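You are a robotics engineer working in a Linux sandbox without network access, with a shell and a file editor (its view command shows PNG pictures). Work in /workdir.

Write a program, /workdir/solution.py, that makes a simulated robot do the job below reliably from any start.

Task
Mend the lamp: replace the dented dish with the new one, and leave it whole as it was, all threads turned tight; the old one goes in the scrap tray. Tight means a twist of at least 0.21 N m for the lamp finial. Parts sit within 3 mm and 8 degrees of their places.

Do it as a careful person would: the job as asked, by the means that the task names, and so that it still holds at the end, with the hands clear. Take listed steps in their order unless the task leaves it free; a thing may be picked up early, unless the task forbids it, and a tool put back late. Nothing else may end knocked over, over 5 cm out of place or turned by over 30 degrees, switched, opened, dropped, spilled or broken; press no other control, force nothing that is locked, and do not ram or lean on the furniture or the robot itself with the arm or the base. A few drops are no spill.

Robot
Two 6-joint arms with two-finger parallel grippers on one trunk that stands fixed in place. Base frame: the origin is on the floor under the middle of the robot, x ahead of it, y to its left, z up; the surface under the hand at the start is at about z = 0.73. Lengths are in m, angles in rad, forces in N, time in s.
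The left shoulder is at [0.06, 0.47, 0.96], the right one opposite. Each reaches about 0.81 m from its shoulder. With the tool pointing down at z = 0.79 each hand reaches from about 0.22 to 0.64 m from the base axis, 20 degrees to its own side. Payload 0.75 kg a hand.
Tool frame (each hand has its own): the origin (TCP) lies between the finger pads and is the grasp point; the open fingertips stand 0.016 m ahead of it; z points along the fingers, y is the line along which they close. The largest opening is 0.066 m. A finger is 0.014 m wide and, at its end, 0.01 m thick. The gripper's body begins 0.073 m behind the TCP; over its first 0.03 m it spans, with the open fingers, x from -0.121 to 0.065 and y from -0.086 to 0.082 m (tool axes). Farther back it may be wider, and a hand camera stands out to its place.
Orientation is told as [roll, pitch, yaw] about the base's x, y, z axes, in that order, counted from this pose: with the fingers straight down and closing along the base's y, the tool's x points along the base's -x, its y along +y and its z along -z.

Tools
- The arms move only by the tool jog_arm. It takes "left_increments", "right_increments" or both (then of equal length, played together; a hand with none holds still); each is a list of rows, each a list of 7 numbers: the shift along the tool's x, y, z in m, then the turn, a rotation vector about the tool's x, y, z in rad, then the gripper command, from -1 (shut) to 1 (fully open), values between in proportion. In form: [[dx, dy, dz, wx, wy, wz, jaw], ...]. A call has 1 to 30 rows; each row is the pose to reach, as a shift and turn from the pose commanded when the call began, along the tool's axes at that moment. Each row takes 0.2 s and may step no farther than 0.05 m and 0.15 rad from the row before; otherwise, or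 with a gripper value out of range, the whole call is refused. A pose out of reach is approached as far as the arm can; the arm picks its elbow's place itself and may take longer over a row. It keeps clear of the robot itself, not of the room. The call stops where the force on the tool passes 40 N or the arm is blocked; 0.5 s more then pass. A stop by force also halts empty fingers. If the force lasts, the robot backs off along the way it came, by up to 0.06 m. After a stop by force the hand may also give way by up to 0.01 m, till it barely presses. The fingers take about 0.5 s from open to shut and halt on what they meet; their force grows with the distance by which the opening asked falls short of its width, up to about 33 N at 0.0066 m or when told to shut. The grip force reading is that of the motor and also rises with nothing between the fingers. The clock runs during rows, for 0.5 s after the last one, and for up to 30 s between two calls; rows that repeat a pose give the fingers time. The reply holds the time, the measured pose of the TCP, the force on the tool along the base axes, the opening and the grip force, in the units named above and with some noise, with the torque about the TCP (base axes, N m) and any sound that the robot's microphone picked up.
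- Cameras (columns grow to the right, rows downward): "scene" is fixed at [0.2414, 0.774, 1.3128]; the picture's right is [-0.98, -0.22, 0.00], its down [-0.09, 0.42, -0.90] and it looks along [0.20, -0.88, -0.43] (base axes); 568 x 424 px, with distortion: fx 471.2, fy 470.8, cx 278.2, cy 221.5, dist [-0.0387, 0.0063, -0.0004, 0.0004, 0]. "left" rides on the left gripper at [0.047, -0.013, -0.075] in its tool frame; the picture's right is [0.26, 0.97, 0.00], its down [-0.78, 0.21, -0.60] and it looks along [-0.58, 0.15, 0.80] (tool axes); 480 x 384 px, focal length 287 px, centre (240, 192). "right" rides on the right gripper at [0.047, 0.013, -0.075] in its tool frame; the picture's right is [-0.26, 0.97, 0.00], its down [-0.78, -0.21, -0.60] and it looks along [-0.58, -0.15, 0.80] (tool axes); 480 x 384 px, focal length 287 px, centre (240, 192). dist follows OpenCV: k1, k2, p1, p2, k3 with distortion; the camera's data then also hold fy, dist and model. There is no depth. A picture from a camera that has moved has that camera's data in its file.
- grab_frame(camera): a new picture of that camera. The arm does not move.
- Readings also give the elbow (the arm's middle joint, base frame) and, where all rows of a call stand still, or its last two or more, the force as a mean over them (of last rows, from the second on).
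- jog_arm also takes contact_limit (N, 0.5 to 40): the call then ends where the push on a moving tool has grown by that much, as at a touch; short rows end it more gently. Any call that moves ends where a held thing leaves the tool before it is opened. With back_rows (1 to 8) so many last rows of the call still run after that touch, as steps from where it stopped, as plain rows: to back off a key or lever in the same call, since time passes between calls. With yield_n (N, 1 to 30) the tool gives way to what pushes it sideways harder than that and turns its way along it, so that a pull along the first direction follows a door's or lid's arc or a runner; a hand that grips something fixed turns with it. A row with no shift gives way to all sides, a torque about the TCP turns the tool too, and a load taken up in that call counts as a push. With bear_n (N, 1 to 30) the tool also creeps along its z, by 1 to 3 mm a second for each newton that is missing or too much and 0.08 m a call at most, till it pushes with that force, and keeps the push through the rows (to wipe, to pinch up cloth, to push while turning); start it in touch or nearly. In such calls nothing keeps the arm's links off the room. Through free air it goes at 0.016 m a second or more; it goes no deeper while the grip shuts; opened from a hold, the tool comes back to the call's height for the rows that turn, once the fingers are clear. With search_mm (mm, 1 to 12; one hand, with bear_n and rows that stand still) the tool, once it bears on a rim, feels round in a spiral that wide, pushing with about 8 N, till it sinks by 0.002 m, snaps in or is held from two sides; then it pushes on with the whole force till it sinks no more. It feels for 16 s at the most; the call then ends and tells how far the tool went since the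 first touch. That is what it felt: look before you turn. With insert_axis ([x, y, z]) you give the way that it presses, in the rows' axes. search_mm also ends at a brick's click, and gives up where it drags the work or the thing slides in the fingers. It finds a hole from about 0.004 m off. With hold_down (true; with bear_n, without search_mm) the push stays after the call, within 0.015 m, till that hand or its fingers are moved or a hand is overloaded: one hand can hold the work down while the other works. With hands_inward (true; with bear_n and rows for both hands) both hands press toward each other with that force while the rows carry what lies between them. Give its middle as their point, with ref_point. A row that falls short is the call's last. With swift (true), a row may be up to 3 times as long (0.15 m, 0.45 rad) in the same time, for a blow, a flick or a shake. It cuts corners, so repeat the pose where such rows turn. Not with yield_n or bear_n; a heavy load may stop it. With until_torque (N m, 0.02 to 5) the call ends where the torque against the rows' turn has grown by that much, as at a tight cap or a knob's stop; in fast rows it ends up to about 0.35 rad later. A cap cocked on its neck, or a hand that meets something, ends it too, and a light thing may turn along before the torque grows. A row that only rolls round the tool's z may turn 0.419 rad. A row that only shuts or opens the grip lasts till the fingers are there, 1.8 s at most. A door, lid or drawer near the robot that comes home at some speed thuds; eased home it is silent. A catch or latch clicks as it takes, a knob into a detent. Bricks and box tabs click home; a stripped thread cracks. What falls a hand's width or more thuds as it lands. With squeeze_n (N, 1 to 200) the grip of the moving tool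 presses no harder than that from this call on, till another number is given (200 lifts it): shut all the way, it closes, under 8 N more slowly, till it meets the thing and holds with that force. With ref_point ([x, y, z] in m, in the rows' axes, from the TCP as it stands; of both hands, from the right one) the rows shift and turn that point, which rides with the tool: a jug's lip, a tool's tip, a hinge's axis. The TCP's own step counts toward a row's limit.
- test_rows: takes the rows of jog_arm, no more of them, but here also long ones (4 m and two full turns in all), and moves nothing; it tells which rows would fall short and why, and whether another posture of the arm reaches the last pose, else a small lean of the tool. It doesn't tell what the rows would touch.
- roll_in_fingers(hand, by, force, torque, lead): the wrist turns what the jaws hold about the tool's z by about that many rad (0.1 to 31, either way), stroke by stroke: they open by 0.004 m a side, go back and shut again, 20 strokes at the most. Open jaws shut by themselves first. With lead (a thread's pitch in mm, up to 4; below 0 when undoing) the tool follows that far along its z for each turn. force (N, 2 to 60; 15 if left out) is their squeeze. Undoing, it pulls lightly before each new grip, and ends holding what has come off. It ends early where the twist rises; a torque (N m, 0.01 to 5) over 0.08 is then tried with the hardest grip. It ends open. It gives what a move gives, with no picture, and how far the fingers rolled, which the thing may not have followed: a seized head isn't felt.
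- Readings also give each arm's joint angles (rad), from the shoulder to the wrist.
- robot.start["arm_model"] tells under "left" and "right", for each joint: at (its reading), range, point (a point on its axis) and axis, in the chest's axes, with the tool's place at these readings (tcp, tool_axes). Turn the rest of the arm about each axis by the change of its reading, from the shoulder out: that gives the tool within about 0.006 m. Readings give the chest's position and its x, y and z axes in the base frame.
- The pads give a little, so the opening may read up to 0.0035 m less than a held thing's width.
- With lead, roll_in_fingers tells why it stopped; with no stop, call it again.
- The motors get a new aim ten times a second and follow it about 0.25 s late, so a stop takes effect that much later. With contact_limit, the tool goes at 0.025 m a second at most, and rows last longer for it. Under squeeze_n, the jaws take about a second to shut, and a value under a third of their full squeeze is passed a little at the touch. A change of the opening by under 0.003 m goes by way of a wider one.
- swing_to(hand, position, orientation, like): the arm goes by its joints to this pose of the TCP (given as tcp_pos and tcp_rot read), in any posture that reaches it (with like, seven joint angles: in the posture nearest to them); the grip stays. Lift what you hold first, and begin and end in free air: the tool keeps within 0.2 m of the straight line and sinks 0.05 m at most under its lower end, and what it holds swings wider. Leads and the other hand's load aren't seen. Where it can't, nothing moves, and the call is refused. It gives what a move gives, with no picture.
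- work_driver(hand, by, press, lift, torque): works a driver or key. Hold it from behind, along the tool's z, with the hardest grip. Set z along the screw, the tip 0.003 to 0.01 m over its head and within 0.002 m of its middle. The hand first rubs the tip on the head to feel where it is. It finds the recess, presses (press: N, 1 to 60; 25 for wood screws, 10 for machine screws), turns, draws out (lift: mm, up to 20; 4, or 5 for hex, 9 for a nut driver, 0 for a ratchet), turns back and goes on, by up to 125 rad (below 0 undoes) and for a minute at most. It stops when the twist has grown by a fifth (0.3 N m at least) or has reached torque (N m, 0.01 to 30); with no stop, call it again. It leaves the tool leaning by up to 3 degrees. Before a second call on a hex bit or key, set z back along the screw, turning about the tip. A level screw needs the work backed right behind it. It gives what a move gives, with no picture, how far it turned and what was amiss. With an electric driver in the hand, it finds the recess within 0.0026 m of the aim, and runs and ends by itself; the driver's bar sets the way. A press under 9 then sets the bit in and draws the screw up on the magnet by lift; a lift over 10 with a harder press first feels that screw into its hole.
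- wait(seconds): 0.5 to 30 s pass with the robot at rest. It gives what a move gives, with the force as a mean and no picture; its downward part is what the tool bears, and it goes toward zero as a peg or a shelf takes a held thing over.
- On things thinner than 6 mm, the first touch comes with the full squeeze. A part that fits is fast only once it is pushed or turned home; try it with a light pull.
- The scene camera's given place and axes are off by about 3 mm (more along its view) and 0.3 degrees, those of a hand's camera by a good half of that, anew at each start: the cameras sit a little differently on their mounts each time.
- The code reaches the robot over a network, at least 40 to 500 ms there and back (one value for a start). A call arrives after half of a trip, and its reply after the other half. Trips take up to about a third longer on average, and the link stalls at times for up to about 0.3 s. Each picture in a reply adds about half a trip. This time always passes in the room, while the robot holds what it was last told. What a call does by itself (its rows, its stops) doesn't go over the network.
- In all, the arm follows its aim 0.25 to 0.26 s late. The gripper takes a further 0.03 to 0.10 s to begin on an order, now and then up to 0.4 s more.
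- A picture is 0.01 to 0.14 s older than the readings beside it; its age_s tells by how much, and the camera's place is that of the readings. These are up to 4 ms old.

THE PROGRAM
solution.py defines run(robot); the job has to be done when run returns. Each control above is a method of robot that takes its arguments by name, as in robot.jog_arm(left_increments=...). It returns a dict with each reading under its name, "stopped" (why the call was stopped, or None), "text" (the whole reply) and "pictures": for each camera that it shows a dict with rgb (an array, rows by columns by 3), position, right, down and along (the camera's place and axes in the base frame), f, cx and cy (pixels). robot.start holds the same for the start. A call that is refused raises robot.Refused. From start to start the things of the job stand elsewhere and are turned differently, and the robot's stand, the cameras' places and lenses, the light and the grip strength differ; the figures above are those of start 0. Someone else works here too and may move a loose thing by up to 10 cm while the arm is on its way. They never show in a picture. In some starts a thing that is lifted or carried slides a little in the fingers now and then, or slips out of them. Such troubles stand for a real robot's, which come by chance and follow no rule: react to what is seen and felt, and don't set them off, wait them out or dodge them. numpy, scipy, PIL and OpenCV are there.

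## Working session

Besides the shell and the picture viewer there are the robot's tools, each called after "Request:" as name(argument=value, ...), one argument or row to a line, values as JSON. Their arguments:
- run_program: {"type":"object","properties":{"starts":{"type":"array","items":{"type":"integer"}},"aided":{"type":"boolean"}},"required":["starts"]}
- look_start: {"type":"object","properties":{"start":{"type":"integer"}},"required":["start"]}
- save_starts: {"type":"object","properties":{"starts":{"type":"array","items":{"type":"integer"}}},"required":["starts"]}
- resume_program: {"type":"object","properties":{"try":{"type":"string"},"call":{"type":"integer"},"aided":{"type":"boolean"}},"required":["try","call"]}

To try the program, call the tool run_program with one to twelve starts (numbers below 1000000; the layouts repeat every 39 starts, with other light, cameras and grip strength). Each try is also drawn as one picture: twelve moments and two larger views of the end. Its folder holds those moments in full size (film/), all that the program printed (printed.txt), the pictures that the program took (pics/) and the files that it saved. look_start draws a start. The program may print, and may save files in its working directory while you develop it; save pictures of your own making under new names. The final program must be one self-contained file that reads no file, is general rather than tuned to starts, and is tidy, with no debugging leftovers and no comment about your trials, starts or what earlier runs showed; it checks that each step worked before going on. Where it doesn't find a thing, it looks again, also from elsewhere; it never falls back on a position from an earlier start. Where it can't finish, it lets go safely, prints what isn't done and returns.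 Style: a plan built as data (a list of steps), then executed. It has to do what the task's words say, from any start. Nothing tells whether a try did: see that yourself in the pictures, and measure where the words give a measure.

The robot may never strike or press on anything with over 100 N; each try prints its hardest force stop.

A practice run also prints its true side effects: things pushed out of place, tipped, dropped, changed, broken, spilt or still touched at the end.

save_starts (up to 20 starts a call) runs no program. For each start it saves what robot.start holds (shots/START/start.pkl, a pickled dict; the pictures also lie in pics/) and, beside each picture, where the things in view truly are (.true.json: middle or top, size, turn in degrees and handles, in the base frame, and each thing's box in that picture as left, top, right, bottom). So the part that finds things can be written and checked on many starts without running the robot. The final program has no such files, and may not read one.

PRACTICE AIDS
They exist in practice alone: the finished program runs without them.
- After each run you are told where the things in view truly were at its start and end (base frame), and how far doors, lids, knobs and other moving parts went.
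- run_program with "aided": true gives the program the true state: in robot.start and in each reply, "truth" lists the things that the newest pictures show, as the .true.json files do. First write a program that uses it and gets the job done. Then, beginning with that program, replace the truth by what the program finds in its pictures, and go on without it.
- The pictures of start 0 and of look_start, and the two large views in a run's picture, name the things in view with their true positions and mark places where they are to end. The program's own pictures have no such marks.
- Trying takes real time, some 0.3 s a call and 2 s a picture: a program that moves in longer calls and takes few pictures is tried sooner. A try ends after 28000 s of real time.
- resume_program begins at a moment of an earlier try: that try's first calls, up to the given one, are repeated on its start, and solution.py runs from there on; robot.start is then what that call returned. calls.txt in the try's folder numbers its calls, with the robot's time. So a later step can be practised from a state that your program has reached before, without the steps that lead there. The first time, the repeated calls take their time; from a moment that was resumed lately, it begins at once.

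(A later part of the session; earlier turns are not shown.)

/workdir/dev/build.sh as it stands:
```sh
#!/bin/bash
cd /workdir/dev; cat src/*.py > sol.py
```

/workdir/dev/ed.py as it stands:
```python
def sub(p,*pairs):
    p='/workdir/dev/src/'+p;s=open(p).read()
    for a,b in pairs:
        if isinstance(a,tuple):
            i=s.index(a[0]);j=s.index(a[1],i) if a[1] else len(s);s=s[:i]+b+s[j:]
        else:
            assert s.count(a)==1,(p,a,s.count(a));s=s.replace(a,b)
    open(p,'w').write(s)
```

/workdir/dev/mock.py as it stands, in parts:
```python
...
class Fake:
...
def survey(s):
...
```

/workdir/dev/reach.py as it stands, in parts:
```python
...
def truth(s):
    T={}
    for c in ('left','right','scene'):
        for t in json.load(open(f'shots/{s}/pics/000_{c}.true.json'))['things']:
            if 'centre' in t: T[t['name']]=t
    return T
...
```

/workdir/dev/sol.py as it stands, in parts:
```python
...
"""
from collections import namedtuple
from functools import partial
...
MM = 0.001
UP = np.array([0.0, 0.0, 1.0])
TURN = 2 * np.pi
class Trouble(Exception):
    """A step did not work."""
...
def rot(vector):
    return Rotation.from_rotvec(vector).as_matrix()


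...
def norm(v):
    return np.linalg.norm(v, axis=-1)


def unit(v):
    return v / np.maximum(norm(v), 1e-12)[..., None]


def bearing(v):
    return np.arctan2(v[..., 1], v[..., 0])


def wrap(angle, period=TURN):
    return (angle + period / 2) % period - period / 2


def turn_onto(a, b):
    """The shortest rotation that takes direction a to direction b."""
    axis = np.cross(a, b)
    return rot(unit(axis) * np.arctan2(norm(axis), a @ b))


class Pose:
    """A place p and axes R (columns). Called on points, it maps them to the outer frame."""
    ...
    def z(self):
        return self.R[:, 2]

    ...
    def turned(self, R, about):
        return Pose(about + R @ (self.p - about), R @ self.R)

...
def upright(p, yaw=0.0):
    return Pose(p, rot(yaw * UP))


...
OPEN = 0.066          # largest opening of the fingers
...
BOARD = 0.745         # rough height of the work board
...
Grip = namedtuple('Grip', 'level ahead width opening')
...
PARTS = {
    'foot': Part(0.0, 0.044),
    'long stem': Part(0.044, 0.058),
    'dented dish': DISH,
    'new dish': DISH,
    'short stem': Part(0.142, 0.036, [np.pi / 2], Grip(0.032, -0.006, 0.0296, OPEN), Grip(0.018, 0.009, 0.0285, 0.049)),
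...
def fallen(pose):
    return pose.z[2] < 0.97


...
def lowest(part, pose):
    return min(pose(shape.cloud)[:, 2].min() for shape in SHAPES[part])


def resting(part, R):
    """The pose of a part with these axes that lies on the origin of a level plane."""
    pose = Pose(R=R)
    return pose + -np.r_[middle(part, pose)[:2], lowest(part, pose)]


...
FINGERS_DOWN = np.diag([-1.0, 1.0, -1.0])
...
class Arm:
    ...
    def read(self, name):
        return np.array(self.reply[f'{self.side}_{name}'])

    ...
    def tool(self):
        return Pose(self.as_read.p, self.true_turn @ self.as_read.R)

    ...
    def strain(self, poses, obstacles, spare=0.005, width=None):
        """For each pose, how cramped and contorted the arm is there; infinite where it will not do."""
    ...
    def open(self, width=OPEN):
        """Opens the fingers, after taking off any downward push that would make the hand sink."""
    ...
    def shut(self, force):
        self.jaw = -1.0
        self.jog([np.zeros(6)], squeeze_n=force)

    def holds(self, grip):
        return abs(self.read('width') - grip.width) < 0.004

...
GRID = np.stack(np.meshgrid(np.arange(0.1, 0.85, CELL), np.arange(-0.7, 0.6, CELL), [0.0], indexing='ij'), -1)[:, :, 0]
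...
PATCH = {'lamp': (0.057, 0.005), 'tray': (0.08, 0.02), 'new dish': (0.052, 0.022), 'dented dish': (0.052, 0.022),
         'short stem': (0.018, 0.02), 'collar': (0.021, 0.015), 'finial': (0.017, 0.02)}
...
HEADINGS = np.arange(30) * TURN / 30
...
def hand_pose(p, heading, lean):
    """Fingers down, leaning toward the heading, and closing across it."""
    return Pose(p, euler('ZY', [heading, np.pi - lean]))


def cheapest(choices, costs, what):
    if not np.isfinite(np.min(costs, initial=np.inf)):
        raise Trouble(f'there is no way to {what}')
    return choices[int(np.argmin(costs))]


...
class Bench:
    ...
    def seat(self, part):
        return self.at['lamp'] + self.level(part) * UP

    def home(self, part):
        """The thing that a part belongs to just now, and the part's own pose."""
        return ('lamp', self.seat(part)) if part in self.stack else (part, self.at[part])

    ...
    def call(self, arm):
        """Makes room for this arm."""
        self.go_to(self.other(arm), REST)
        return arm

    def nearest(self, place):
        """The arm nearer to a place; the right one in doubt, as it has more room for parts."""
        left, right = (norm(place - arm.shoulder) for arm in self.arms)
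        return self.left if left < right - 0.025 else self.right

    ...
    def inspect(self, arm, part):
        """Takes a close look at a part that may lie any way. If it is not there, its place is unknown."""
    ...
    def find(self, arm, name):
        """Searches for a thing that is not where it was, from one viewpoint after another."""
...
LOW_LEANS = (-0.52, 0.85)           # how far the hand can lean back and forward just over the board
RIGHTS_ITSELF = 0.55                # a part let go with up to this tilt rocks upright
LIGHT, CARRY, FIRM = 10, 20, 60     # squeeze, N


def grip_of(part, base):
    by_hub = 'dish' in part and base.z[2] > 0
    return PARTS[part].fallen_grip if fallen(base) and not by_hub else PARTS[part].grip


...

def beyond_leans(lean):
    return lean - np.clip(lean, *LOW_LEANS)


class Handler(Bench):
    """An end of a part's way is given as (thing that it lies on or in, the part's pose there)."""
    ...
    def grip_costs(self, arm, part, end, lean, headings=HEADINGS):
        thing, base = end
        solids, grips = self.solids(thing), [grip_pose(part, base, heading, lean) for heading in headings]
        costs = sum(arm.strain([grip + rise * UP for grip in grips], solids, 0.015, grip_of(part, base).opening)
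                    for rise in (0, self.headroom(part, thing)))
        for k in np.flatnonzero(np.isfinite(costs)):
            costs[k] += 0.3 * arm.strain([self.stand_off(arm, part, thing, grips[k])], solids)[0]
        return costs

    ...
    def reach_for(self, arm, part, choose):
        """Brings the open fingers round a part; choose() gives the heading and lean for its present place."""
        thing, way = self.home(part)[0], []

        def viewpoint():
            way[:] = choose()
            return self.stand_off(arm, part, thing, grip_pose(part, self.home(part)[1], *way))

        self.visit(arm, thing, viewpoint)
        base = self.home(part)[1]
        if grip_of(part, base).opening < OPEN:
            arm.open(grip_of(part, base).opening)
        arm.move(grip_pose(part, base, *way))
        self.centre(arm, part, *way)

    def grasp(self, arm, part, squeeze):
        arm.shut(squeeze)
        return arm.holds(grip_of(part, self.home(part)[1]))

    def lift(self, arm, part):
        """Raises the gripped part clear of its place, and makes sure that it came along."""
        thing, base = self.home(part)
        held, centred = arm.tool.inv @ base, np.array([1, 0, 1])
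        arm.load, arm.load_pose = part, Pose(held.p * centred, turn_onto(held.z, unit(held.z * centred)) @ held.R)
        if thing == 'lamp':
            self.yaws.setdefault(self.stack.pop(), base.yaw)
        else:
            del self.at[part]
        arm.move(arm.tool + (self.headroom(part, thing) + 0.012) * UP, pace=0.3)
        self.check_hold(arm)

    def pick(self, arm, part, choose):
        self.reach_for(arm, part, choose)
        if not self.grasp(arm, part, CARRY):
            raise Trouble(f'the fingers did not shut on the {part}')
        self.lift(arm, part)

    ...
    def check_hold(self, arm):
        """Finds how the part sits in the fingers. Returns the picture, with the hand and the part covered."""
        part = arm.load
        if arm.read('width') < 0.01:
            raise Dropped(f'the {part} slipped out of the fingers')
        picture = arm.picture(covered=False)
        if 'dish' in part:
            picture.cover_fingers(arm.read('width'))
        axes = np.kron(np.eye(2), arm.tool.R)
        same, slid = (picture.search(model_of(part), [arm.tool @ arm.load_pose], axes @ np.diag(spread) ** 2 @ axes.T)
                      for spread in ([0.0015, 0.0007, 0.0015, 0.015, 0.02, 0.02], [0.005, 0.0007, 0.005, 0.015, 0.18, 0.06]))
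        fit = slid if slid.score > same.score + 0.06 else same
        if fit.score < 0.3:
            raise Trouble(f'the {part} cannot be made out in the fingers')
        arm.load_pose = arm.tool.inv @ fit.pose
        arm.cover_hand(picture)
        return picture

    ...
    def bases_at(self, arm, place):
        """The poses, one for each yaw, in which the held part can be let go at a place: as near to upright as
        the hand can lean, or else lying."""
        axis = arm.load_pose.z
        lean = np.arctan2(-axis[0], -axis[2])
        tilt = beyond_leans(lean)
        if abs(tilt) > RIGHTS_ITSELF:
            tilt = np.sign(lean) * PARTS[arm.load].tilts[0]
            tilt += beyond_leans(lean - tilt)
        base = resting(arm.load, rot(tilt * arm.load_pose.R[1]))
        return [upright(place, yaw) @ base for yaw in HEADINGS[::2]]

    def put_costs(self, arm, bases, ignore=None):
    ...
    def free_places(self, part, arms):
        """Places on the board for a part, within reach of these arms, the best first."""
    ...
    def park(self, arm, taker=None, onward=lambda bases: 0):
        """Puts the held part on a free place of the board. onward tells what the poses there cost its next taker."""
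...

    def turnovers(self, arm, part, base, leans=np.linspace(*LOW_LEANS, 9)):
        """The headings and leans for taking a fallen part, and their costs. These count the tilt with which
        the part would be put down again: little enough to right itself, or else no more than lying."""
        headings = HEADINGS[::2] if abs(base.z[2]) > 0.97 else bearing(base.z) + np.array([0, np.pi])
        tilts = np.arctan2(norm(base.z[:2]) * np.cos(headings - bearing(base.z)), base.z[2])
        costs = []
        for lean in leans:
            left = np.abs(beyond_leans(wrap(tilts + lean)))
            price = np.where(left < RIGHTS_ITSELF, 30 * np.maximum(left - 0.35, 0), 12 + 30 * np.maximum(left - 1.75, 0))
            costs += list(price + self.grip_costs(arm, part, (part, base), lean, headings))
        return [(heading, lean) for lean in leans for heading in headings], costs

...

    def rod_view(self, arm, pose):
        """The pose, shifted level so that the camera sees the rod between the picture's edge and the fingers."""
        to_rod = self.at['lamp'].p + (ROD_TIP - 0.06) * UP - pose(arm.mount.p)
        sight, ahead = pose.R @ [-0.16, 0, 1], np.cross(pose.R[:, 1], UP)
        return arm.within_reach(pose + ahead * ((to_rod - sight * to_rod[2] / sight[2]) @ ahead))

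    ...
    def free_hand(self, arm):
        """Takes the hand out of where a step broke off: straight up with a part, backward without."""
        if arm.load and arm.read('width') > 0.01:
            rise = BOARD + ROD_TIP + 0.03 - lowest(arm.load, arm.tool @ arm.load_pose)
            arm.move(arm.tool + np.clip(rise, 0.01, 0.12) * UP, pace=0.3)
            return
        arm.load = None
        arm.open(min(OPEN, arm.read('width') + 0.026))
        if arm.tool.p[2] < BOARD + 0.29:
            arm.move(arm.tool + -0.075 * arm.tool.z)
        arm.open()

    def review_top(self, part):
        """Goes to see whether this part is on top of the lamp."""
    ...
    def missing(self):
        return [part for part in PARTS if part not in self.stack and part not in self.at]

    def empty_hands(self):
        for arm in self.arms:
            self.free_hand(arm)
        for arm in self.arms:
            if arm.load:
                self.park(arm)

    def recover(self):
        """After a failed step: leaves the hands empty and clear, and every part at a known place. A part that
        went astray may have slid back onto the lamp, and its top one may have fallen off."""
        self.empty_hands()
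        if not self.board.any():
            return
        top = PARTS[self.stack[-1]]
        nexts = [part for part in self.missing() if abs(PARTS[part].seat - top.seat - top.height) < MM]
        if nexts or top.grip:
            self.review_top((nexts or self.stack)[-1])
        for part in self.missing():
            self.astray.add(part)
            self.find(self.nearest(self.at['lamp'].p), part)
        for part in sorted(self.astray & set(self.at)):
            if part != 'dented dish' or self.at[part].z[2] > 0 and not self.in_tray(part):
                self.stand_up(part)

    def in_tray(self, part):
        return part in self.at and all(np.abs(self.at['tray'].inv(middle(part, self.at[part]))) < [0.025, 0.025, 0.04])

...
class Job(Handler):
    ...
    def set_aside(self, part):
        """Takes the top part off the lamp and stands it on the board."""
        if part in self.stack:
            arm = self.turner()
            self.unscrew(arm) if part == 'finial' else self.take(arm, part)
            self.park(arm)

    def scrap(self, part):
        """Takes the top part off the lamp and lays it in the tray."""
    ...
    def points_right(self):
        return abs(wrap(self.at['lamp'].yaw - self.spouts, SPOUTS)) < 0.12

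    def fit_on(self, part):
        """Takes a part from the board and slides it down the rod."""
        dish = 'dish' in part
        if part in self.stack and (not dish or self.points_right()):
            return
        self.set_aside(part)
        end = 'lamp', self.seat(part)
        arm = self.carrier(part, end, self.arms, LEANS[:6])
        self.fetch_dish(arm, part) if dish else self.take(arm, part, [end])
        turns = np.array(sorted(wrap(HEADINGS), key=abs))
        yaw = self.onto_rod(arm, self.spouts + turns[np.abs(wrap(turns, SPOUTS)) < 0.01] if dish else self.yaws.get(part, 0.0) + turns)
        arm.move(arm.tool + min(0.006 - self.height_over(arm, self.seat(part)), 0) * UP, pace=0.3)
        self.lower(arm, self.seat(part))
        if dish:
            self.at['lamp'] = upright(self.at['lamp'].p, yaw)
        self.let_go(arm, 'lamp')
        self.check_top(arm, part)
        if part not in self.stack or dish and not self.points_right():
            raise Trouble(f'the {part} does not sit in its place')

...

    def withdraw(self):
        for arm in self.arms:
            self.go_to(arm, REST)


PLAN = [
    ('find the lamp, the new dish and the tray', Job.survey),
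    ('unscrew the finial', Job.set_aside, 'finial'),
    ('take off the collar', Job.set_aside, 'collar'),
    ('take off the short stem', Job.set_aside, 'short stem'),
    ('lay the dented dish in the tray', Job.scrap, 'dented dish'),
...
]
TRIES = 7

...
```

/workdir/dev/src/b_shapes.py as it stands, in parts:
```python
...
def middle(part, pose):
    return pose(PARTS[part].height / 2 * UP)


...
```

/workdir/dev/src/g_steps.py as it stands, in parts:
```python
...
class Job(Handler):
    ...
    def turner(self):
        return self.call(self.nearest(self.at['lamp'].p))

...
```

```bash
cd /workdir; cat dev/pic.py dev/sheet.py; ls runs/033_start6/pics | sed -n 1,200p | tr '\n' ' '; echo; ls runs/033_start27/pics | tr '\n' ' '; echo; ls runs/032_start10/pics | tr '\n' ' '
```

```text
import sys,glob,pickle,json;sys.path.insert(0,'/workdir/dev')
import numpy as np,cv2,sol
from sol import *
np.set_printoptions(precision=1,suppress=True,linewidth=200)
C={}
def load_pic(run,n):
    if run not in C: C[run]=pickle.load(open(run+'/log.pkl','rb'))
    LOG,FITS=C[run];F=next(f for f in FITS if f['pic']==n)
    k=sum(1 for m,kind,_,_ in LOG if kind=='grab_frame' and m<=n)
    f=sorted([x for x in glob.glob(run+'/pics/*.png') if '/000_' not in x],key=lambda x:int(x.split('/')[-1].split('_')[0]))
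    f=f[k-1];j=json.load(open(f[:-3]+'json'));rgb=cv2.imread(f)[:,:,::-1].copy()
    tool=Pose(*F['tool']);P=Picture(dict(rgb=rgb,f=j['f'],cx=j['cx'],cy=j['cy']),tool,tool.inv@Pose(*F['camera']));P.free=cv2.imdecode(F['free'],0)
    return P,F
import sys,glob,cv2,numpy as np,os
def sheet(files,out,cols=4,w=480,h=384):
    ims=[]
    for f in files:
        im=cv2.imread(f) if isinstance(f,str) else f
        im=cv2.resize(im,(w,h),interpolation=cv2.INTER_AREA if im.shape[1]>w else cv2.INTER_CUBIC)
        if isinstance(f,str): cv2.putText(im,os.path.basename(f)[:-4],(3,14),0,0.5,(0,255,255),1)
        ims.append(im)
    while len(ims)%cols: ims.append(ims[0]*0)
    cv2.imwrite(out,np.vstack([np.hstack(ims[i:i+cols]) for i in range(0,len(ims),cols)]))
if __name__=='__main__':
    fs=[f for f in sys.argv[2:] if '/000_' not in f]
    sheet(fs,'/workdir/dev/s.png',int(sys.argv[1]))
000_left.json 000_left.png 000_right.json 000_right.png 000_scene.json 000_scene.png 005_left.json 005_left.png 008_right.json 008_right.png 011_left.json 011_left.png 014_right.json 014_right.png 019_right.json 019_right.png 021_right.json 021_right.png 024_right.json 024_right.png 028_right.json 028_right.png 045_right.json 045_right.png 060_right.json 060_right.png 072_right.json 072_right.png 088_right.json 088_right.png 099_right.json 099_right.png 114_right.json 114_right.png 125_right.json 125_right.png 133_right.json 133_right.png 145_right.json 145_right.png 146_right.json 146_right.png 148_right.json 148_right.png 150_right.json 150_right.png 153_right.json 153_right.png 155_right.json 155_right.png 158_left.json 158_left.png 160_left.json 160_left.png 163_left.json 163_left.png 165_left.json 165_left.png 173_right.json 173_right.png 174_right.json 174_right.png 176_right.json 176_right.png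 178_right.json 178_right.png 180_right.json 180_right.png 183_right.json 183_right.png 186_left.json 186_left.png 188_left.json 188_left.png 190_left.json 190_left.png 193_left.json 193_left.png 200_right.json 200_right.png 201_right.json 201_right.png 204_right.json 204_right.png 206_right.json 206_right.png 208_right.json 208_right.png 210_right.json 210_right.png 213_left.json 213_left.png 216_left.json 216_left.png 218_left.json 218_left.png 220_left.json 220_left.png 228_right.json 228_right.png 229_right.json 229_right.png 231_right.json 231_right.png 233_right.json 233_right.png 235_right.json 235_right.png 237_right.json 237_right.png 241_left.json 241_left.png 243_left.json 243_left.png 245_left.json 245_left.png 247_left.json 247_left.png 251_right.json 251_right.png 253_right.json 253_right.png 263_right.json 263_right.png 273_right.json 273_right.png 274_right.json 274_right.png 276_right.json 276_right.png 279_right.json 279_right.png 281_right.json 281_right.png 291_right.json 291_right.png 303_right.json 303_right.png 304_right.json 304_right.png 306_right.json 306_right.png 309_right.json 309_right.png 311_right.json 311_right.png 317_right.json 317_right.png 327_right.json 327_right.png 328_right.json 328_right.png 330_right.json 330_right.png 337_right.json 337_right.png 345_right.json 345_right.png 352_right.json 352_right.png 356_left.json 356_left.png 359_left.json 359_left.png 378_right.json 378_right.png 381_left.json 381_left.png 383_left.json 383_left.png 386_left.json 386_left.png 394_left.json 394_left.png 396_left.json 396_left.png 403_left.json 403_left.png 405_left.json 405_left.png 406_left.json 406_left.png 
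000_left.json 000_left.png 000_right.json 000_right.png 000_scene.json 000_scene.png 005_left.json 005_left.png 008_right.json 008_right.png 011_left.json 011_left.png 014_right.json 014_right.png 019_right.json 019_right.png 021_right.json 021_right.png 030_right.json 030_right.png 047_right.json 047_right.png 060_right.json 060_right.png 070_right.json 070_right.png 082_right.json 082_right.png 093_right.json 093_right.png 104_right.json 104_right.png 115_right.json 115_right.png 124_right.json 124_right.png 136_right.json 136_right.png 137_right.json 137_right.png 140_right.json 140_right.png 142_right.json 142_right.png 144_right.json 144_right.png 150_right.json 150_right.png 163_right.json 163_right.png 164_right.json 164_right.png 166_right.json 166_right.png 169_right.json 169_right.png 172_right.json 172_right.png 176_right.json 176_right.png 180_right.json 180_right.png 188_right.json 188_right.png 190_right.json 190_right.png 192_right.json 192_right.png 199_right.json 199_right.png 209_right.json 209_right.png 210_right.json 210_right.png 213_right.json 213_right.png 217_right.json 217_right.png 220_right.json 220_right.png 232_right.json 232_right.png 235_right.json 235_right.png 244_right.json 244_right.png 247_right.json 247_right.png 250_right.json 250_right.png 255_right.json 255_right.png 258_right.json 258_right.png 267_right.json 267_right.png 270_right.json 270_right.png 272_right.json 272_right.png 279_right.json 279_right.png 291_right.json 291_right.png 292_right.json 292_right.png 295_right.json 295_right.png 299_right.json 299_right.png 301_right.json 301_right.png 307_right.json 307_right.png 317_right.json 317_right.png 318_right.json 318_right.png 320_right.json 320_right.png 322_right.json 322_right.png 324_right.json 324_right.png 326_right.json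 326_right.png 329_left.json 329_left.png 331_left.json 331_left.png 333_left.json 333_left.png 336_left.json 336_left.png 343_right.json 343_right.png 344_right.json 344_right.png 346_right.json 346_right.png 348_right.json 348_right.png 350_right.json 350_right.png 352_right.json 352_right.png 356_left.json 356_left.png 358_left.json 358_left.png 360_left.json 360_left.png 362_left.json 362_left.png 369_right.json 369_right.png 370_right.json 370_right.png 373_right.json 373_right.png 375_right.json 375_right.png 377_right.json 377_right.png 379_right.json 379_right.png 382_left.json 382_left.png 384_left.json 384_left.png 386_left.json 386_left.png 388_left.json 388_left.png 396_right.json 396_right.png 397_right.json 397_right.png 399_right.json 399_right.png 401_right.json 401_right.png 403_right.json 403_right.png 405_right.json 405_right.png 408_left.json 408_left.png 410_left.json 410_left.png 412_left.json 412_left.png 414_left.json 414_left.png 417_left.json 417_left.png 420_left.json 420_left.png 427_left.json 427_left.png 441_right.json 441_right.png 442_right.json 442_right.png 445_left.json 445_left.png 448_left.json 448_left.png 450_left.json 450_left.png 453_left.json 453_left.png 459_left.json 459_left.png 462_left.json 462_left.png 469_left.json 469_left.png 472_left.json 472_left.png 473_left.json 473_left.png 
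000_left.json 000_left.png 000_right.json 000_right.png 000_scene.json 000_scene.png 005_left.json 005_left.png 008_right.json 008_right.png 011_left.json 011_left.png 014_right.json 014_right.png 018_right.json 018_right.png 021_right.json 021_right.png 030_right.json 030_right.png 047_right.json 047_right.png 059_right.json 059_right.png 070_right.json 070_right.png 084_right.json 084_right.png 096_right.json 096_right.png 111_right.json 111_right.png 119_right.json 119_right.png 129_right.json 129_right.png 141_right.json 141_right.png 142_right.json 142_right.png 144_right.json 144_right.png 146_right.json 146_right.png 148_right.json 148_right.png 151_right.json 151_right.png 154_left.json 154_left.png 156_left.json 156_left.png 158_left.json 158_left.png 161_left.json 161_left.png 168_right.json 168_right.png 169_right.json 169_right.png 172_right.json 172_right.png 174_right.json 174_right.png 176_right.json 176_right.png 178_right.json 178_right.png 182_left.json 182_left.png 184_left.json 184_left.png 186_left.json 186_left.png 188_left.json 188_left.png 196_right.json 196_right.png 197_right.json 197_right.png 199_right.json 199_right.png 201_right.json 201_right.png 204_right.json 204_right.png 206_right.json 206_right.png 209_left.json 209_left.png 211_left.json 211_left.png 213_left.json 213_left.png 216_left.json 216_left.png 223_right.json 223_right.png 224_right.json 224_right.png 227_right.json 227_right.png 229_right.json 229_right.png 231_right.json 231_right.png 233_right.json 233_right.png 236_left.json 236_left.png 238_left.json 238_left.png 241_left.json 241_left.png 243_left.json 243_left.png 250_right.json 250_right.png 251_right.json 251_right.png 254_right.json 254_right.png 256_right.json 256_right.png 258_right.json 258_right.png 260_right.json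 260_right.png 263_left.json 263_left.png 265_left.json 265_left.png 267_left.json 267_left.png 270_left.json 270_left.png 277_right.json 277_right.png 278_right.json 278_right.png 280_right.json 280_right.png 282_right.json 282_right.png 285_right.json 285_right.png 287_right.json 287_right.png 290_left.json 290_left.png 292_left.json 292_left.png 294_left.json 294_left.png 296_left.json 296_left.png 
```

```bash
cd /workdir; python dev/sheet.py 4 runs/033_start6/pics/{145_right,148_right,150_right,158_left}.png runs/033_start27/pics/{317_right,320_right,322_right,329_left}.png runs/032_start10/pics/{141_right,144_right,146_right,156_left}.png
```

```text
(no output)
```

View /workdir/dev/s.png

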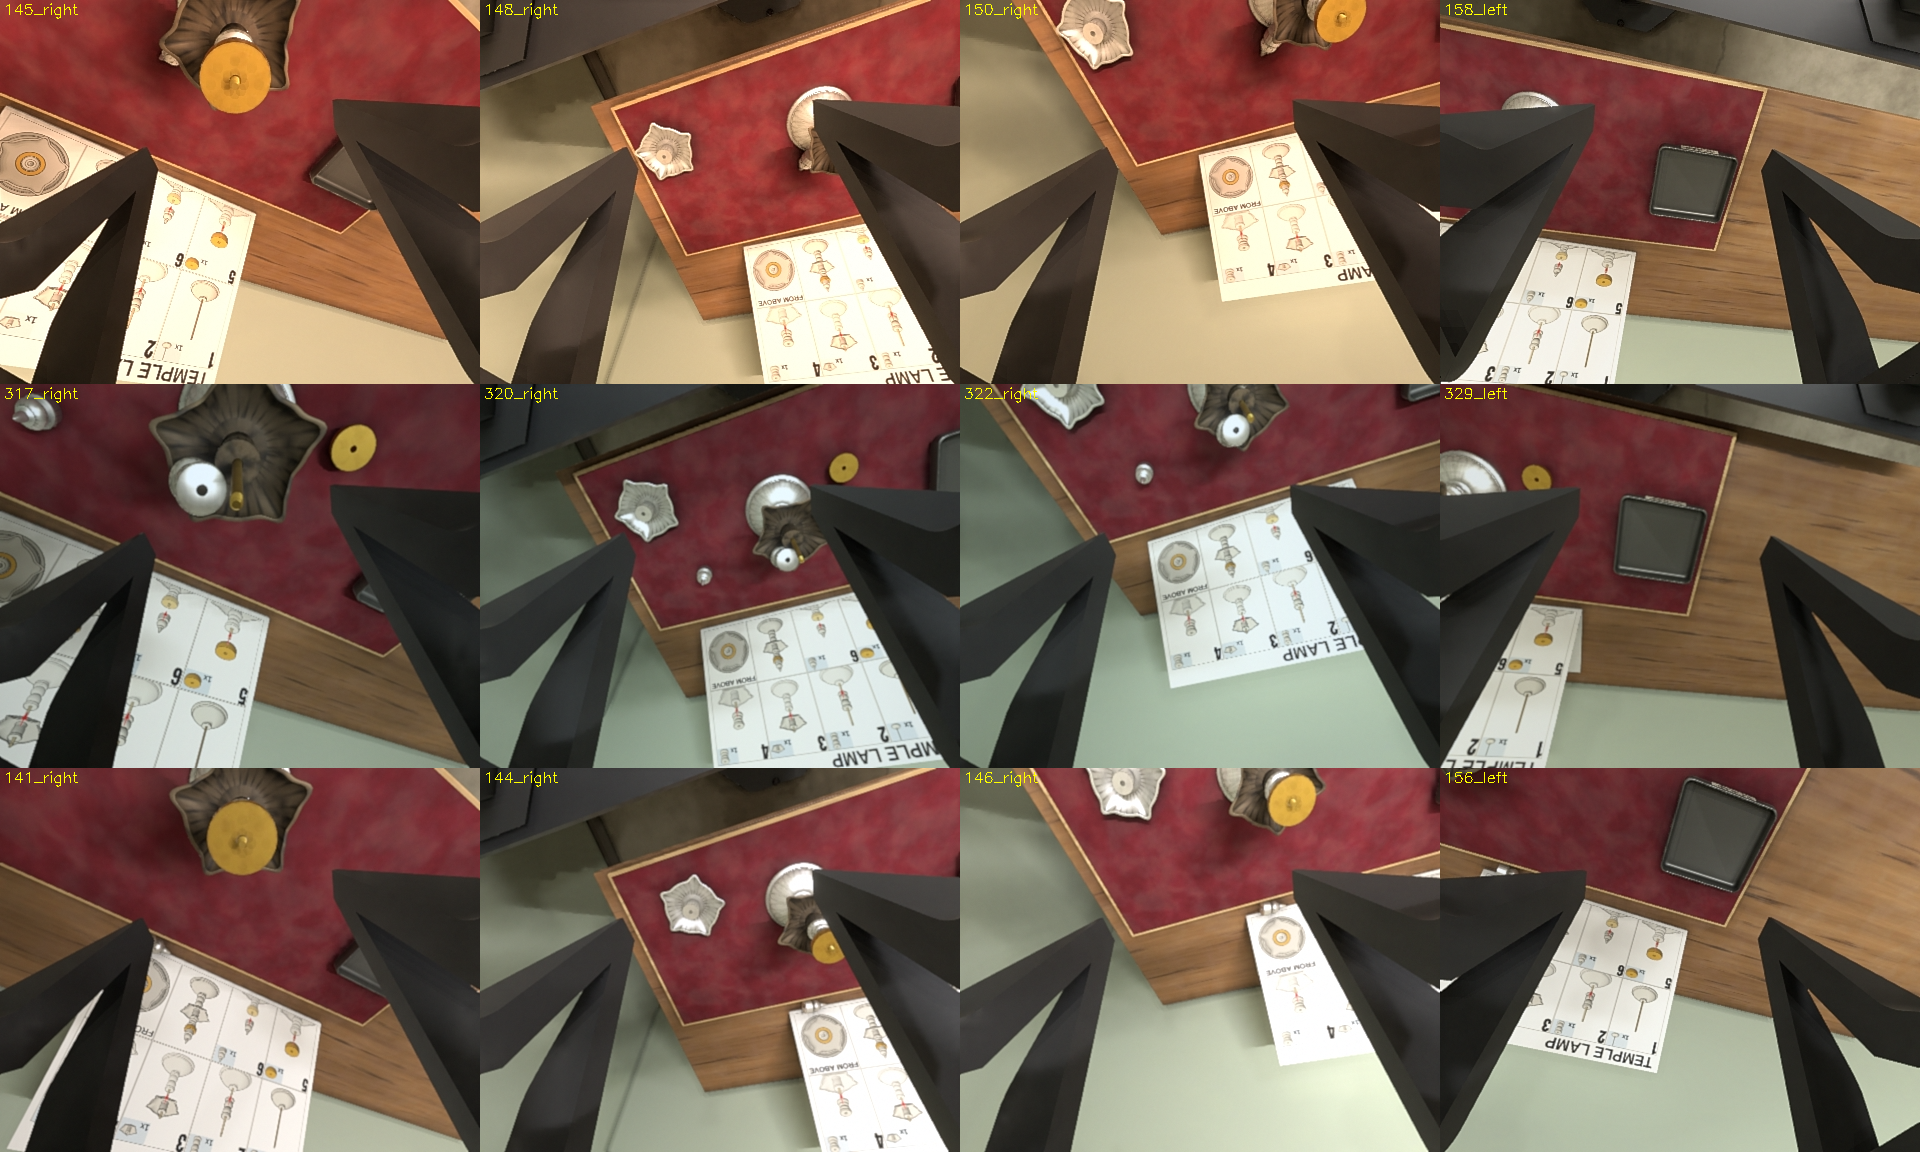

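```bash
cd /workdir/dev; cat > /tmp/e1.py <<'E'
from ed import sub
sub('f_handle.py',
(('def grip_of(part, base):','def beyond_leans'),'''def by_ends(base, hand):
    """Whether the fingers close along the axis of a part that is at base."""
    return abs(base.z @ hand.R[:, 1]) > 0.7


def grip_of(part, base, hand):
    kind = PARTS[part]
    if by_ends(base, hand):
        return Grip(kind.height / 2, 0.009, kind.height, min(kind.height + 0.018, OPEN))
    return kind.fallen_grip if fallen(base) and not ('dish' in part and base.z[2] > 0) else kind.grip


def grip_pose(part, base, heading, lean):
    """The hand's pose when it holds a part that is at base, with the fingertips clear of what it lies on."""
    hand, slant = hand_pose([0, 0, 0], heading, lean), abs(np.sin(lean))
    level, ahead, _, _ = grip_of(part, base, hand)
    hand += base((level + 0.005 * slant * (not fallen(base))) * UP)
    if fallen(base):
        room = hand.p[2] - lowest(part, base) - 0.0015 - 0.007 * slant
        ahead = max(ahead, 0.016 - room / np.cos(lean))
    return hand + -ahead * hand.z


'''),
('''        costs = sum(arm.strain([grip + rise * UP for grip in grips], solids, 0.015, grip_of(part, base).opening)
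''','''        costs = sum(arm.strain([grip + rise * UP for grip in grips], solids, 0.015, grip_of(part, base, grips[0]).opening)
'''),
('''        base = self.home(part)[1]
        if grip_of(part, base).opening < OPEN:
            arm.open(grip_of(part, base).opening)
''','''        base = self.home(part)[1]
        if grip_of(part, base, arm.tool).opening < OPEN:
            arm.open(grip_of(part, base, arm.tool).opening)
'''),
('''        arm.shut(squeeze)
        return arm.holds(grip_of(part, self.home(part)[1]))
''','''        base = self.home(part)[1]
        arm.shut(squeeze)
        return arm.read('width') > EMPTY if fallen(base) else arm.holds(PARTS[part].grip)
'''),
('''        held, centred = arm.tool.inv @ base, np.array([1, 0, 1])
        arm.load, arm.load_pose = part, Pose(held.p * centred, turn_onto(held.z, unit(held.z * centred)) @ held.R)
''','''        held, across = arm.tool.inv @ base, np.array([1, 0, 1])
        spot = held(grip_of(part, base, arm.tool).level * UP)
        squared = unit(held.z * (1 - across if by_ends(base, arm.tool) else across))
        arm.load, arm.load_pose = part, held.turned(turn_onto(held.z, squared), spot) + spot * (across - 1)
'''),
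('''        if arm.read('width') < 0.01:
            raise Dropped''','''        if arm.read('width') < EMPTY:
            raise Dropped'''),
("if arm.load and arm.read('width') > 0.01:","if arm.load and arm.read('width') > EMPTY:"),
('''LIGHT, CARRY, FIRM = 10, 20, 60     # squeeze, N
''','''LIGHT, CARRY, FIRM = 10, 20, 60     # squeeze, N
EMPTY = 0.01                        # fingers that have shut this far hold nothing
'''),
('''        axis = arm.load_pose.z
        lean = np.arctan2(-axis[0], -axis[2])
        tilt = beyond_leans(lean)
        if abs(tilt) > RIGHTS_ITSELF:
            tilt = np.sign(lean) * PARTS[arm.load].tilts[0]
            tilt += beyond_leans(lean - tilt)
        base = resting(arm.load, rot(tilt * arm.load_pose.R[1]))
        return [upright(place, yaw) @ base for yaw in HEADINGS[::2]]
''','''        held = arm.load_pose
        lean = np.arctan2(-held.z[0], -held.z[2])
        tilt = beyond_leans(lean)
        if abs(tilt) > RIGHTS_ITSELF:
            tilt = np.sign(lean) * PARTS[arm.load].tilts[0]
            tilt += beyond_leans(lean - tilt)
        base = resting(arm.load, FINGERS_DOWN @ held.R if by_ends(held, Pose()) else rot(tilt * held.R[1]))
        return [upright(place, yaw) @ base for yaw in HEADINGS[::2]]
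'''),
(('    def turnovers(','    def rod_view('),'''    def turnovers(self, arm, part, base, leans=np.linspace(*LOW_LEANS, 9), skews=(0.0, -0.3, 0.3)):
        """The headings and leans for taking a part that lies any way, and their costs. These count the tilt with
        which it would be put down again: little enough to right itself, or else no more than lying."""
        ways, costs = [], []
        skew = np.zeros(15) if abs(base.z[2]) > 0.97 else np.repeat(skews, 2)
        along = HEADINGS[::2] if abs(base.z[2]) > 0.97 else bearing(base.z) + np.tile([0, np.pi], len(skews))
        tilts = np.arctan2(norm(base.z[:2]) * np.cos(along - bearing(base.z)), base.z[2])
        for lean in leans:
            left = np.abs(beyond_leans(wrap(tilts + lean)))
            price = np.where(left < RIGHTS_ITSELF, 30 * np.maximum(left - 0.35, 0), 12 + 30 * np.maximum(left - 1.75, 0))
            for quarter, extra in [(0, price), (TURN / 4, 20)][:1 + (abs(base.z[2]) < 0.6)]:
                ways += [(heading, lean) for heading in along + quarter + skew]
                costs += list(extra + 10 * abs(skew) + self.grip_costs(arm, part, (part, base), lean, along + quarter + skew))
        return ways, costs

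    def shift(self, part):
        """Moves a loose part to a free place. A fallen one is taken with the hand leaning one way, and put down
        with the hand leaning the other way. If it is upside down or has to be taken by its ends, it ends lying."""
        def onward(bases):
            if bases[0].z[2] > np.cos(RIGHTS_ITSELF + 0.01):
                return 0
            return np.array([min(self.turnovers(arm, part, base, LOW_LEANS, [0.0])[1]) for base in bases]) - 5

        arm = self.call(cheapest(self.arms, self.shift_costs(part), f'get at the {part}'))
        self.pick(arm, part, lambda: cheapest(*self.turnovers(arm, part, self.at[part]), f'get at the {part}'))
        self.park(arm, onward=onward)

    def shift_costs(self, part):
        return [min(self.turnovers(arm, part, self.at[part])[1]) for arm in self.arms]

'''),
(('    def recover(self):','    def in_tray('),''),
)
sub('g_steps.py',
('''        if part in self.stack and (not dish or self.points_right()):
''','''        if part in self.stack[:-1] or part in self.stack and (not dish or self.points_right()):
'''),
('''    def withdraw(self):
''','''    def strip(self):
        """Takes off the lamp all that overhangs its foot."""
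        while PARTS[self.stack[-1]].grip:
            top = self.stack[-1]
            self.scrap(top) if top == 'dented dish' else self.set_aside(top)

    def apart(self, one, other):
        return norm((self.at[one].p - self.at[other].p)[:2])

    def make_room(self, part):
        """Moves the things round a part, the nearest first, until a hand can get at it."""
        for name in sorted(set(self.at) - {part, 'tray'}, key=partial(self.apart, part)):
            if np.isfinite(min(self.shift_costs(part))) or self.apart(part, name) > 0.25:
                break
            if name == 'lamp':
                self.strip()
            elif not self.in_tray(name) and np.isfinite(min(self.shift_costs(name))):
                self.shift(name)

    def retrieve(self, part):
        """Leaves a part that has had a fall where and how it can be taken for its next step."""
        cramped = self.apart(part, 'lamp') < 0.13
        if cramped:
            self.strip()
        for _ in range(6):
            pose = self.at[part]
            if not (cramped or fallen(pose)) or part == 'dented dish' and (pose.z[2] < 0 or self.in_tray(part)):
                return
            if 'dish' in part and pose.z[2] < 0:
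                break
            self.make_room(part)
            self.shift(part)
            cramped = False
        raise Trouble(f'the {part} cannot be stood up')

    def recover(self):
        """After a failed step: leaves the hands empty and clear, and every part at a known place. A part that
        went astray may have slid back onto the lamp or lie hidden under its dish; its top one may have fallen off."""
        self.empty_hands()
        if not self.board.any():
            return
        top = PARTS[self.stack[-1]]
        nexts = [part for part in self.missing() if abs(PARTS[part].seat - top.seat - top.height) < MM]
        if nexts or top.grip:
            self.review_top((nexts or self.stack)[-1])
        for part in self.missing():
            self.astray.add(part)
            try:
                self.find(self.nearest(self.at['lamp'].p), part)
            except Trouble:
                self.strip()
                self.find(self.nearest(self.at['lamp'].p), part)
        for part in sorted(self.astray & set(self.at)):
            self.retrieve(part)
            self.astray -= {part} - {'dented dish'}

    def withdraw(self):
'''),
(('TRIES = 7',None),'''TRIES = 7             # of any one step


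def run(robot):
    job, done, failures = Job(robot), [], Counter()
    while failures[len(done)] < TRIES:
        try:
            if failures:
                job.recover()
            for name, step, *arguments in PLAN:
                if name not in done or step is Job.fit_on:      # a recovery may have taken parts off again
                    step(job, *arguments)
                    done += [name] * (name not in done)
            print('The lamp is mended.')
            return
        except (Trouble, robot.Refused) as trouble:
            print(f'Could not {PLAN[len(done)][0]}: {trouble}')
            failures[len(done)] += 1
    try:
        job.withdraw()
    except (Trouble, robot.Refused) as trouble:
        print(f'Could not withdraw: {trouble}')
    print('Not done: ' + '; '.join(name for name, *_ in PLAN[len(done):]))
'''),
('''    def withdraw(self):
        for arm''','''    def withdraw(self):
        self.empty_hands()
        for arm'''),
)
sub('a_geom.py',('from collections import namedtuple','from collections import Counter, namedtuple'))
E
PYTHONPATH=. python /tmp/e1.py && bash build.sh && grep -n "grip_of(" sol.py
```

```text
1062:def grip_of(part, base, hand):
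1072:    level, ahead, _, _ = grip_of(part, base, hand)
1100:        costs = sum(arm.strain([grip + rise * UP for grip in grips], solids, 0.015, grip_of(part, base, grips[0]).opening)
1155:        if grip_of(part, base, arm.tool).opening < OPEN:
1156:            arm.open(grip_of(part, base, arm.tool).opening)
1169:        spot = held(grip_of(part, base, arm.tool).level * UP)
```

```bash
cd /workdir/dev; cat > /tmp/e2.py <<'E'
from ed import sub
sub('g_steps.py',
(('    def strip(self):','    def apart('),'''    def strip(self, height=BOARD):
        """Takes off the lamp what can overhang a part that lies at this height."""
        while PARTS[self.stack[-1]].grip and self.seat(self.stack[-1]).p[2] > height:
            top = self.stack[-1]
            self.scrap(top) if top == 'dented dish' else self.set_aside(top)

'''),
('''            if name == 'lamp':
                self.strip()
''','''            if name == 'lamp':
                self.strip(self.at[part].p[2])
'''),
(('    def retrieve(self, part):','    def recover('),'''    def retrieve(self, part):
        """Leaves a part that has had a fall where and how it can be taken for its next step."""
        cramped = 'dish' not in part and self.apart(part, 'lamp') < 0.13
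        if cramped:
            self.strip(self.at[part].p[2])
        for _ in range(6):
            flipped = 'dish' in part and self.at[part].z[2] < 0
            if not (cramped or fallen(self.at[part])) or part == 'dented dish' and (flipped or self.in_tray(part)):
                return
            if flipped:
                break
            self.make_room(part)
            self.shift(part)
            cramped = False
        raise Trouble(f'the {part} cannot be stood up')

'''),
)
E
PYTHONPATH=. python /tmp/e2.py && bash build.sh; cd ..; cat > dev/mockrec.py <<'E'
import sys; sys.path.insert(0,'/workdir/dev')
import mock
from mock import *
sd=Handler.set_down
def sd3(s,arm,base):
    part=arm.load;sd(s,arm,base);P=s.at[part];t=np.arccos(np.clip(P.z[2],-1,1))
    if t>.01:
        tilt=0 if t<.6 else PARTS[part].tilts[0]
        s.at[part]=upright(np.r_[middle(part,P)[:2],.745],bearing(P.z))@resting(part,rot([0,tilt,0]))
Handler.set_down=sd3
def case(seed):
    rng=np.random.default_rng(seed);n=rng.choice([k for k in range(39) if k not in(32,37)])
    r=Fake(n);job=r.job=Job(r);job.T=truth(n);job.notes=[];survey(job)
    k=rng.integers(3);names=['finial','collar','short stem'];part=names[k];arm=job.turner()
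    for p in names[:k]:
        job.stack.pop();job.at[p]=upright(next(job.free_places(p,[arm]))[1])
    job.stack.pop()
    while True:
        rad=rng.uniform(.075,.115) if rng.random()<.55 else rng.uniform(.115,.3);b=rng.uniform(0,TURN)
        place=job.at['lamp'].p+rad*np.array([np.cos(b),np.sin(b),0])
        if job.board.flat[norm((GRID-place)[...,:2]).argmin()] and all(norm((place-P.p)[:2])>PATCH[m][0]+.022 for m,P in job.at.items() if m!='lamp'): break
    tilt=rng.choice([0,PARTS[part].tilts[-1],PARTS[part].tilts[-1]]);yaw=rng.uniform(0,TURN)
    job.at[part]=upright(place,yaw)@resting(part,rot([0,tilt,0]));job.astray.add(part)
    desc='%d L%d %s r%.3f b%.0f tilt %.1f yaw %.0f at %.2f %.2f'%(seed,n,part,rad,np.degrees(b),tilt,np.degrees(yaw),*place[:2]);t=time.time()
    try:
        assert job.inspect(job.nearest(place),part),'inspect'
        job.retrieve(part);print('ok  ',desc,'cpu %d'%(time.time()-t),*[x for x in job.notes if x[0] not in '[^'],flush=True)
    except (Trouble,AssertionError) as e: print('FAIL',desc,e,*job.notes,{k:v.p[:2] for k,v in job.at.items()},flush=True)
    return job
if __name__=='__main__':
    for s in eval(sys.argv[1]): case(s)
E
(OMP_NUM_THREADS=1 timeout 560 python dev/mockrec.py "range(0,200,2)" > /tmp/f1.txt 2>&1 &  OMP_NUM_THREADS=1 timeout 560 python dev/mockrec.py "range(1,200,2)" > /tmp/f2.txt 2>&1; wait); cat /tmp/f1.txt /tmp/f2.txt | cut -c1-330
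```

```text
Traceback (most recent call last):
  File "/workdir/dev/mockrec.py", line 31, in <module>
    for s in eval(sys.argv[1]): case(s)
                                ~~~~^^^
  File "/workdir/dev/mockrec.py", line 27, in case
    job.retrieve(part);print('ok  ',desc,'cpu %d'%(time.time()-t),*[x for x in job.notes if x[0] not in '[^'],flush=True)
    ~~~~~~~~~~~~^^^^^^
  File "/workdir/dev/sol.py", line 1699, in retrieve
    self.strip(self.at[part].p[2])
    ~~~~~~~~~~^^^^^^^^^^^^^^^^^^^^
  File "/workdir/dev/sol.py", line 1680, in strip
    self.scrap(top) if top == 'dented dish' else self.set_aside(top)
                                                 ~~~~~~~~~~~~~~^^^^^
  File "/workdir/dev/sol.py", line 1549, in set_aside
    self.unscrew(arm) if part == 'finial' else self.take(arm, part)
                                               ~~~~~~~~~^^^^^^^^^^^
  File "/workdir/dev/sol.py", line 1194, in take
    self.pick(arm, part, choose)
    ~~~~~~~~~^^^^^^^^^^^^^^^^^^^
  File "/workdir/dev/sol.py", line 1181, in pick
    if not self.grasp(arm, part, CARRY):
           ~~~~~~~~~~^^^^^^^^^^^^^^^^^^
  File "/workdir/dev/mock.py", line 34, in grasp
    def grasp(s,arm,part,sq): arm.shut(sq);arm.robot.r[arm.side+'_width']=grip_of(part,s.home(part)[1]).width;return True
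                                                                          ~~~~~~~^^^^^^^^^^^^^^^^^^^^^^
TypeError: grip_of() missing 1 required positional argument: 'hand'
Could not inspect the collar: there is no way to look at the collar
FAIL 1 L17 collar r0.142 b342 tilt 0.0 yaw 152 at 0.62 0.05 inspect {'lamp': array([0.48, 0.1 ]), 'tray': array([0.46, 0.31]), 'new dish': array([ 0.48, -0.07]), 'finial': array([0.33, 0.16])}
Traceback (most recent call last):
  File "/workdir/dev/mockrec.py", line 31, in <module>
    for s in eval(sys.argv[1]): case(s)
                                ~~~~^^^
  File "/workdir/dev/mockrec.py", line 27, in case
    job.retrieve(part);print('ok  ',desc,'cpu %d'%(time.time()-t),*[x for x in job.notes if x[0] not in '[^'],flush=True)
    ~~~~~~~~~~~~^^^^^^
  File "/workdir/dev/sol.py", line 1699, in retrieve
    self.strip(self.at[part].p[2])
    ~~~~~~~~~~^^^^^^^^^^^^^^^^^^^^
  File "/workdir/dev/sol.py", line 1680, in strip
    self.scrap(top) if top == 'dented dish' else self.set_aside(top)
                                                 ~~~~~~~~~~~~~~^^^^^
  File "/workdir/dev/sol.py", line 1549, in set_aside
    self.unscrew(arm) if part == 'finial' else self.take(arm, part)
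                                               ~~~~~~~~~^^^^^^^^^^^
  File "/workdir/dev/sol.py", line 1194, in take
    self.pick(arm, part, choose)
    ~~~~~~~~~^^^^^^^^^^^^^^^^^^^
  File "/workdir/dev/sol.py", line 1181, in pick
    if not self.grasp(arm, part, CARRY):
           ~~~~~~~~~~^^^^^^^^^^^^^^^^^^
  File "/workdir/dev/mock.py", line 34, in grasp
    def grasp(s,arm,part,sq): arm.shut(sq);arm.robot.r[arm.side+'_width']=grip_of(part,s.home(part)[1]).width;return True
                                                                          ~~~~~~~^^^^^^^^^^^^^^^^^^^^^^
TypeError: grip_of() missing 1 required positional argument: 'hand'
```

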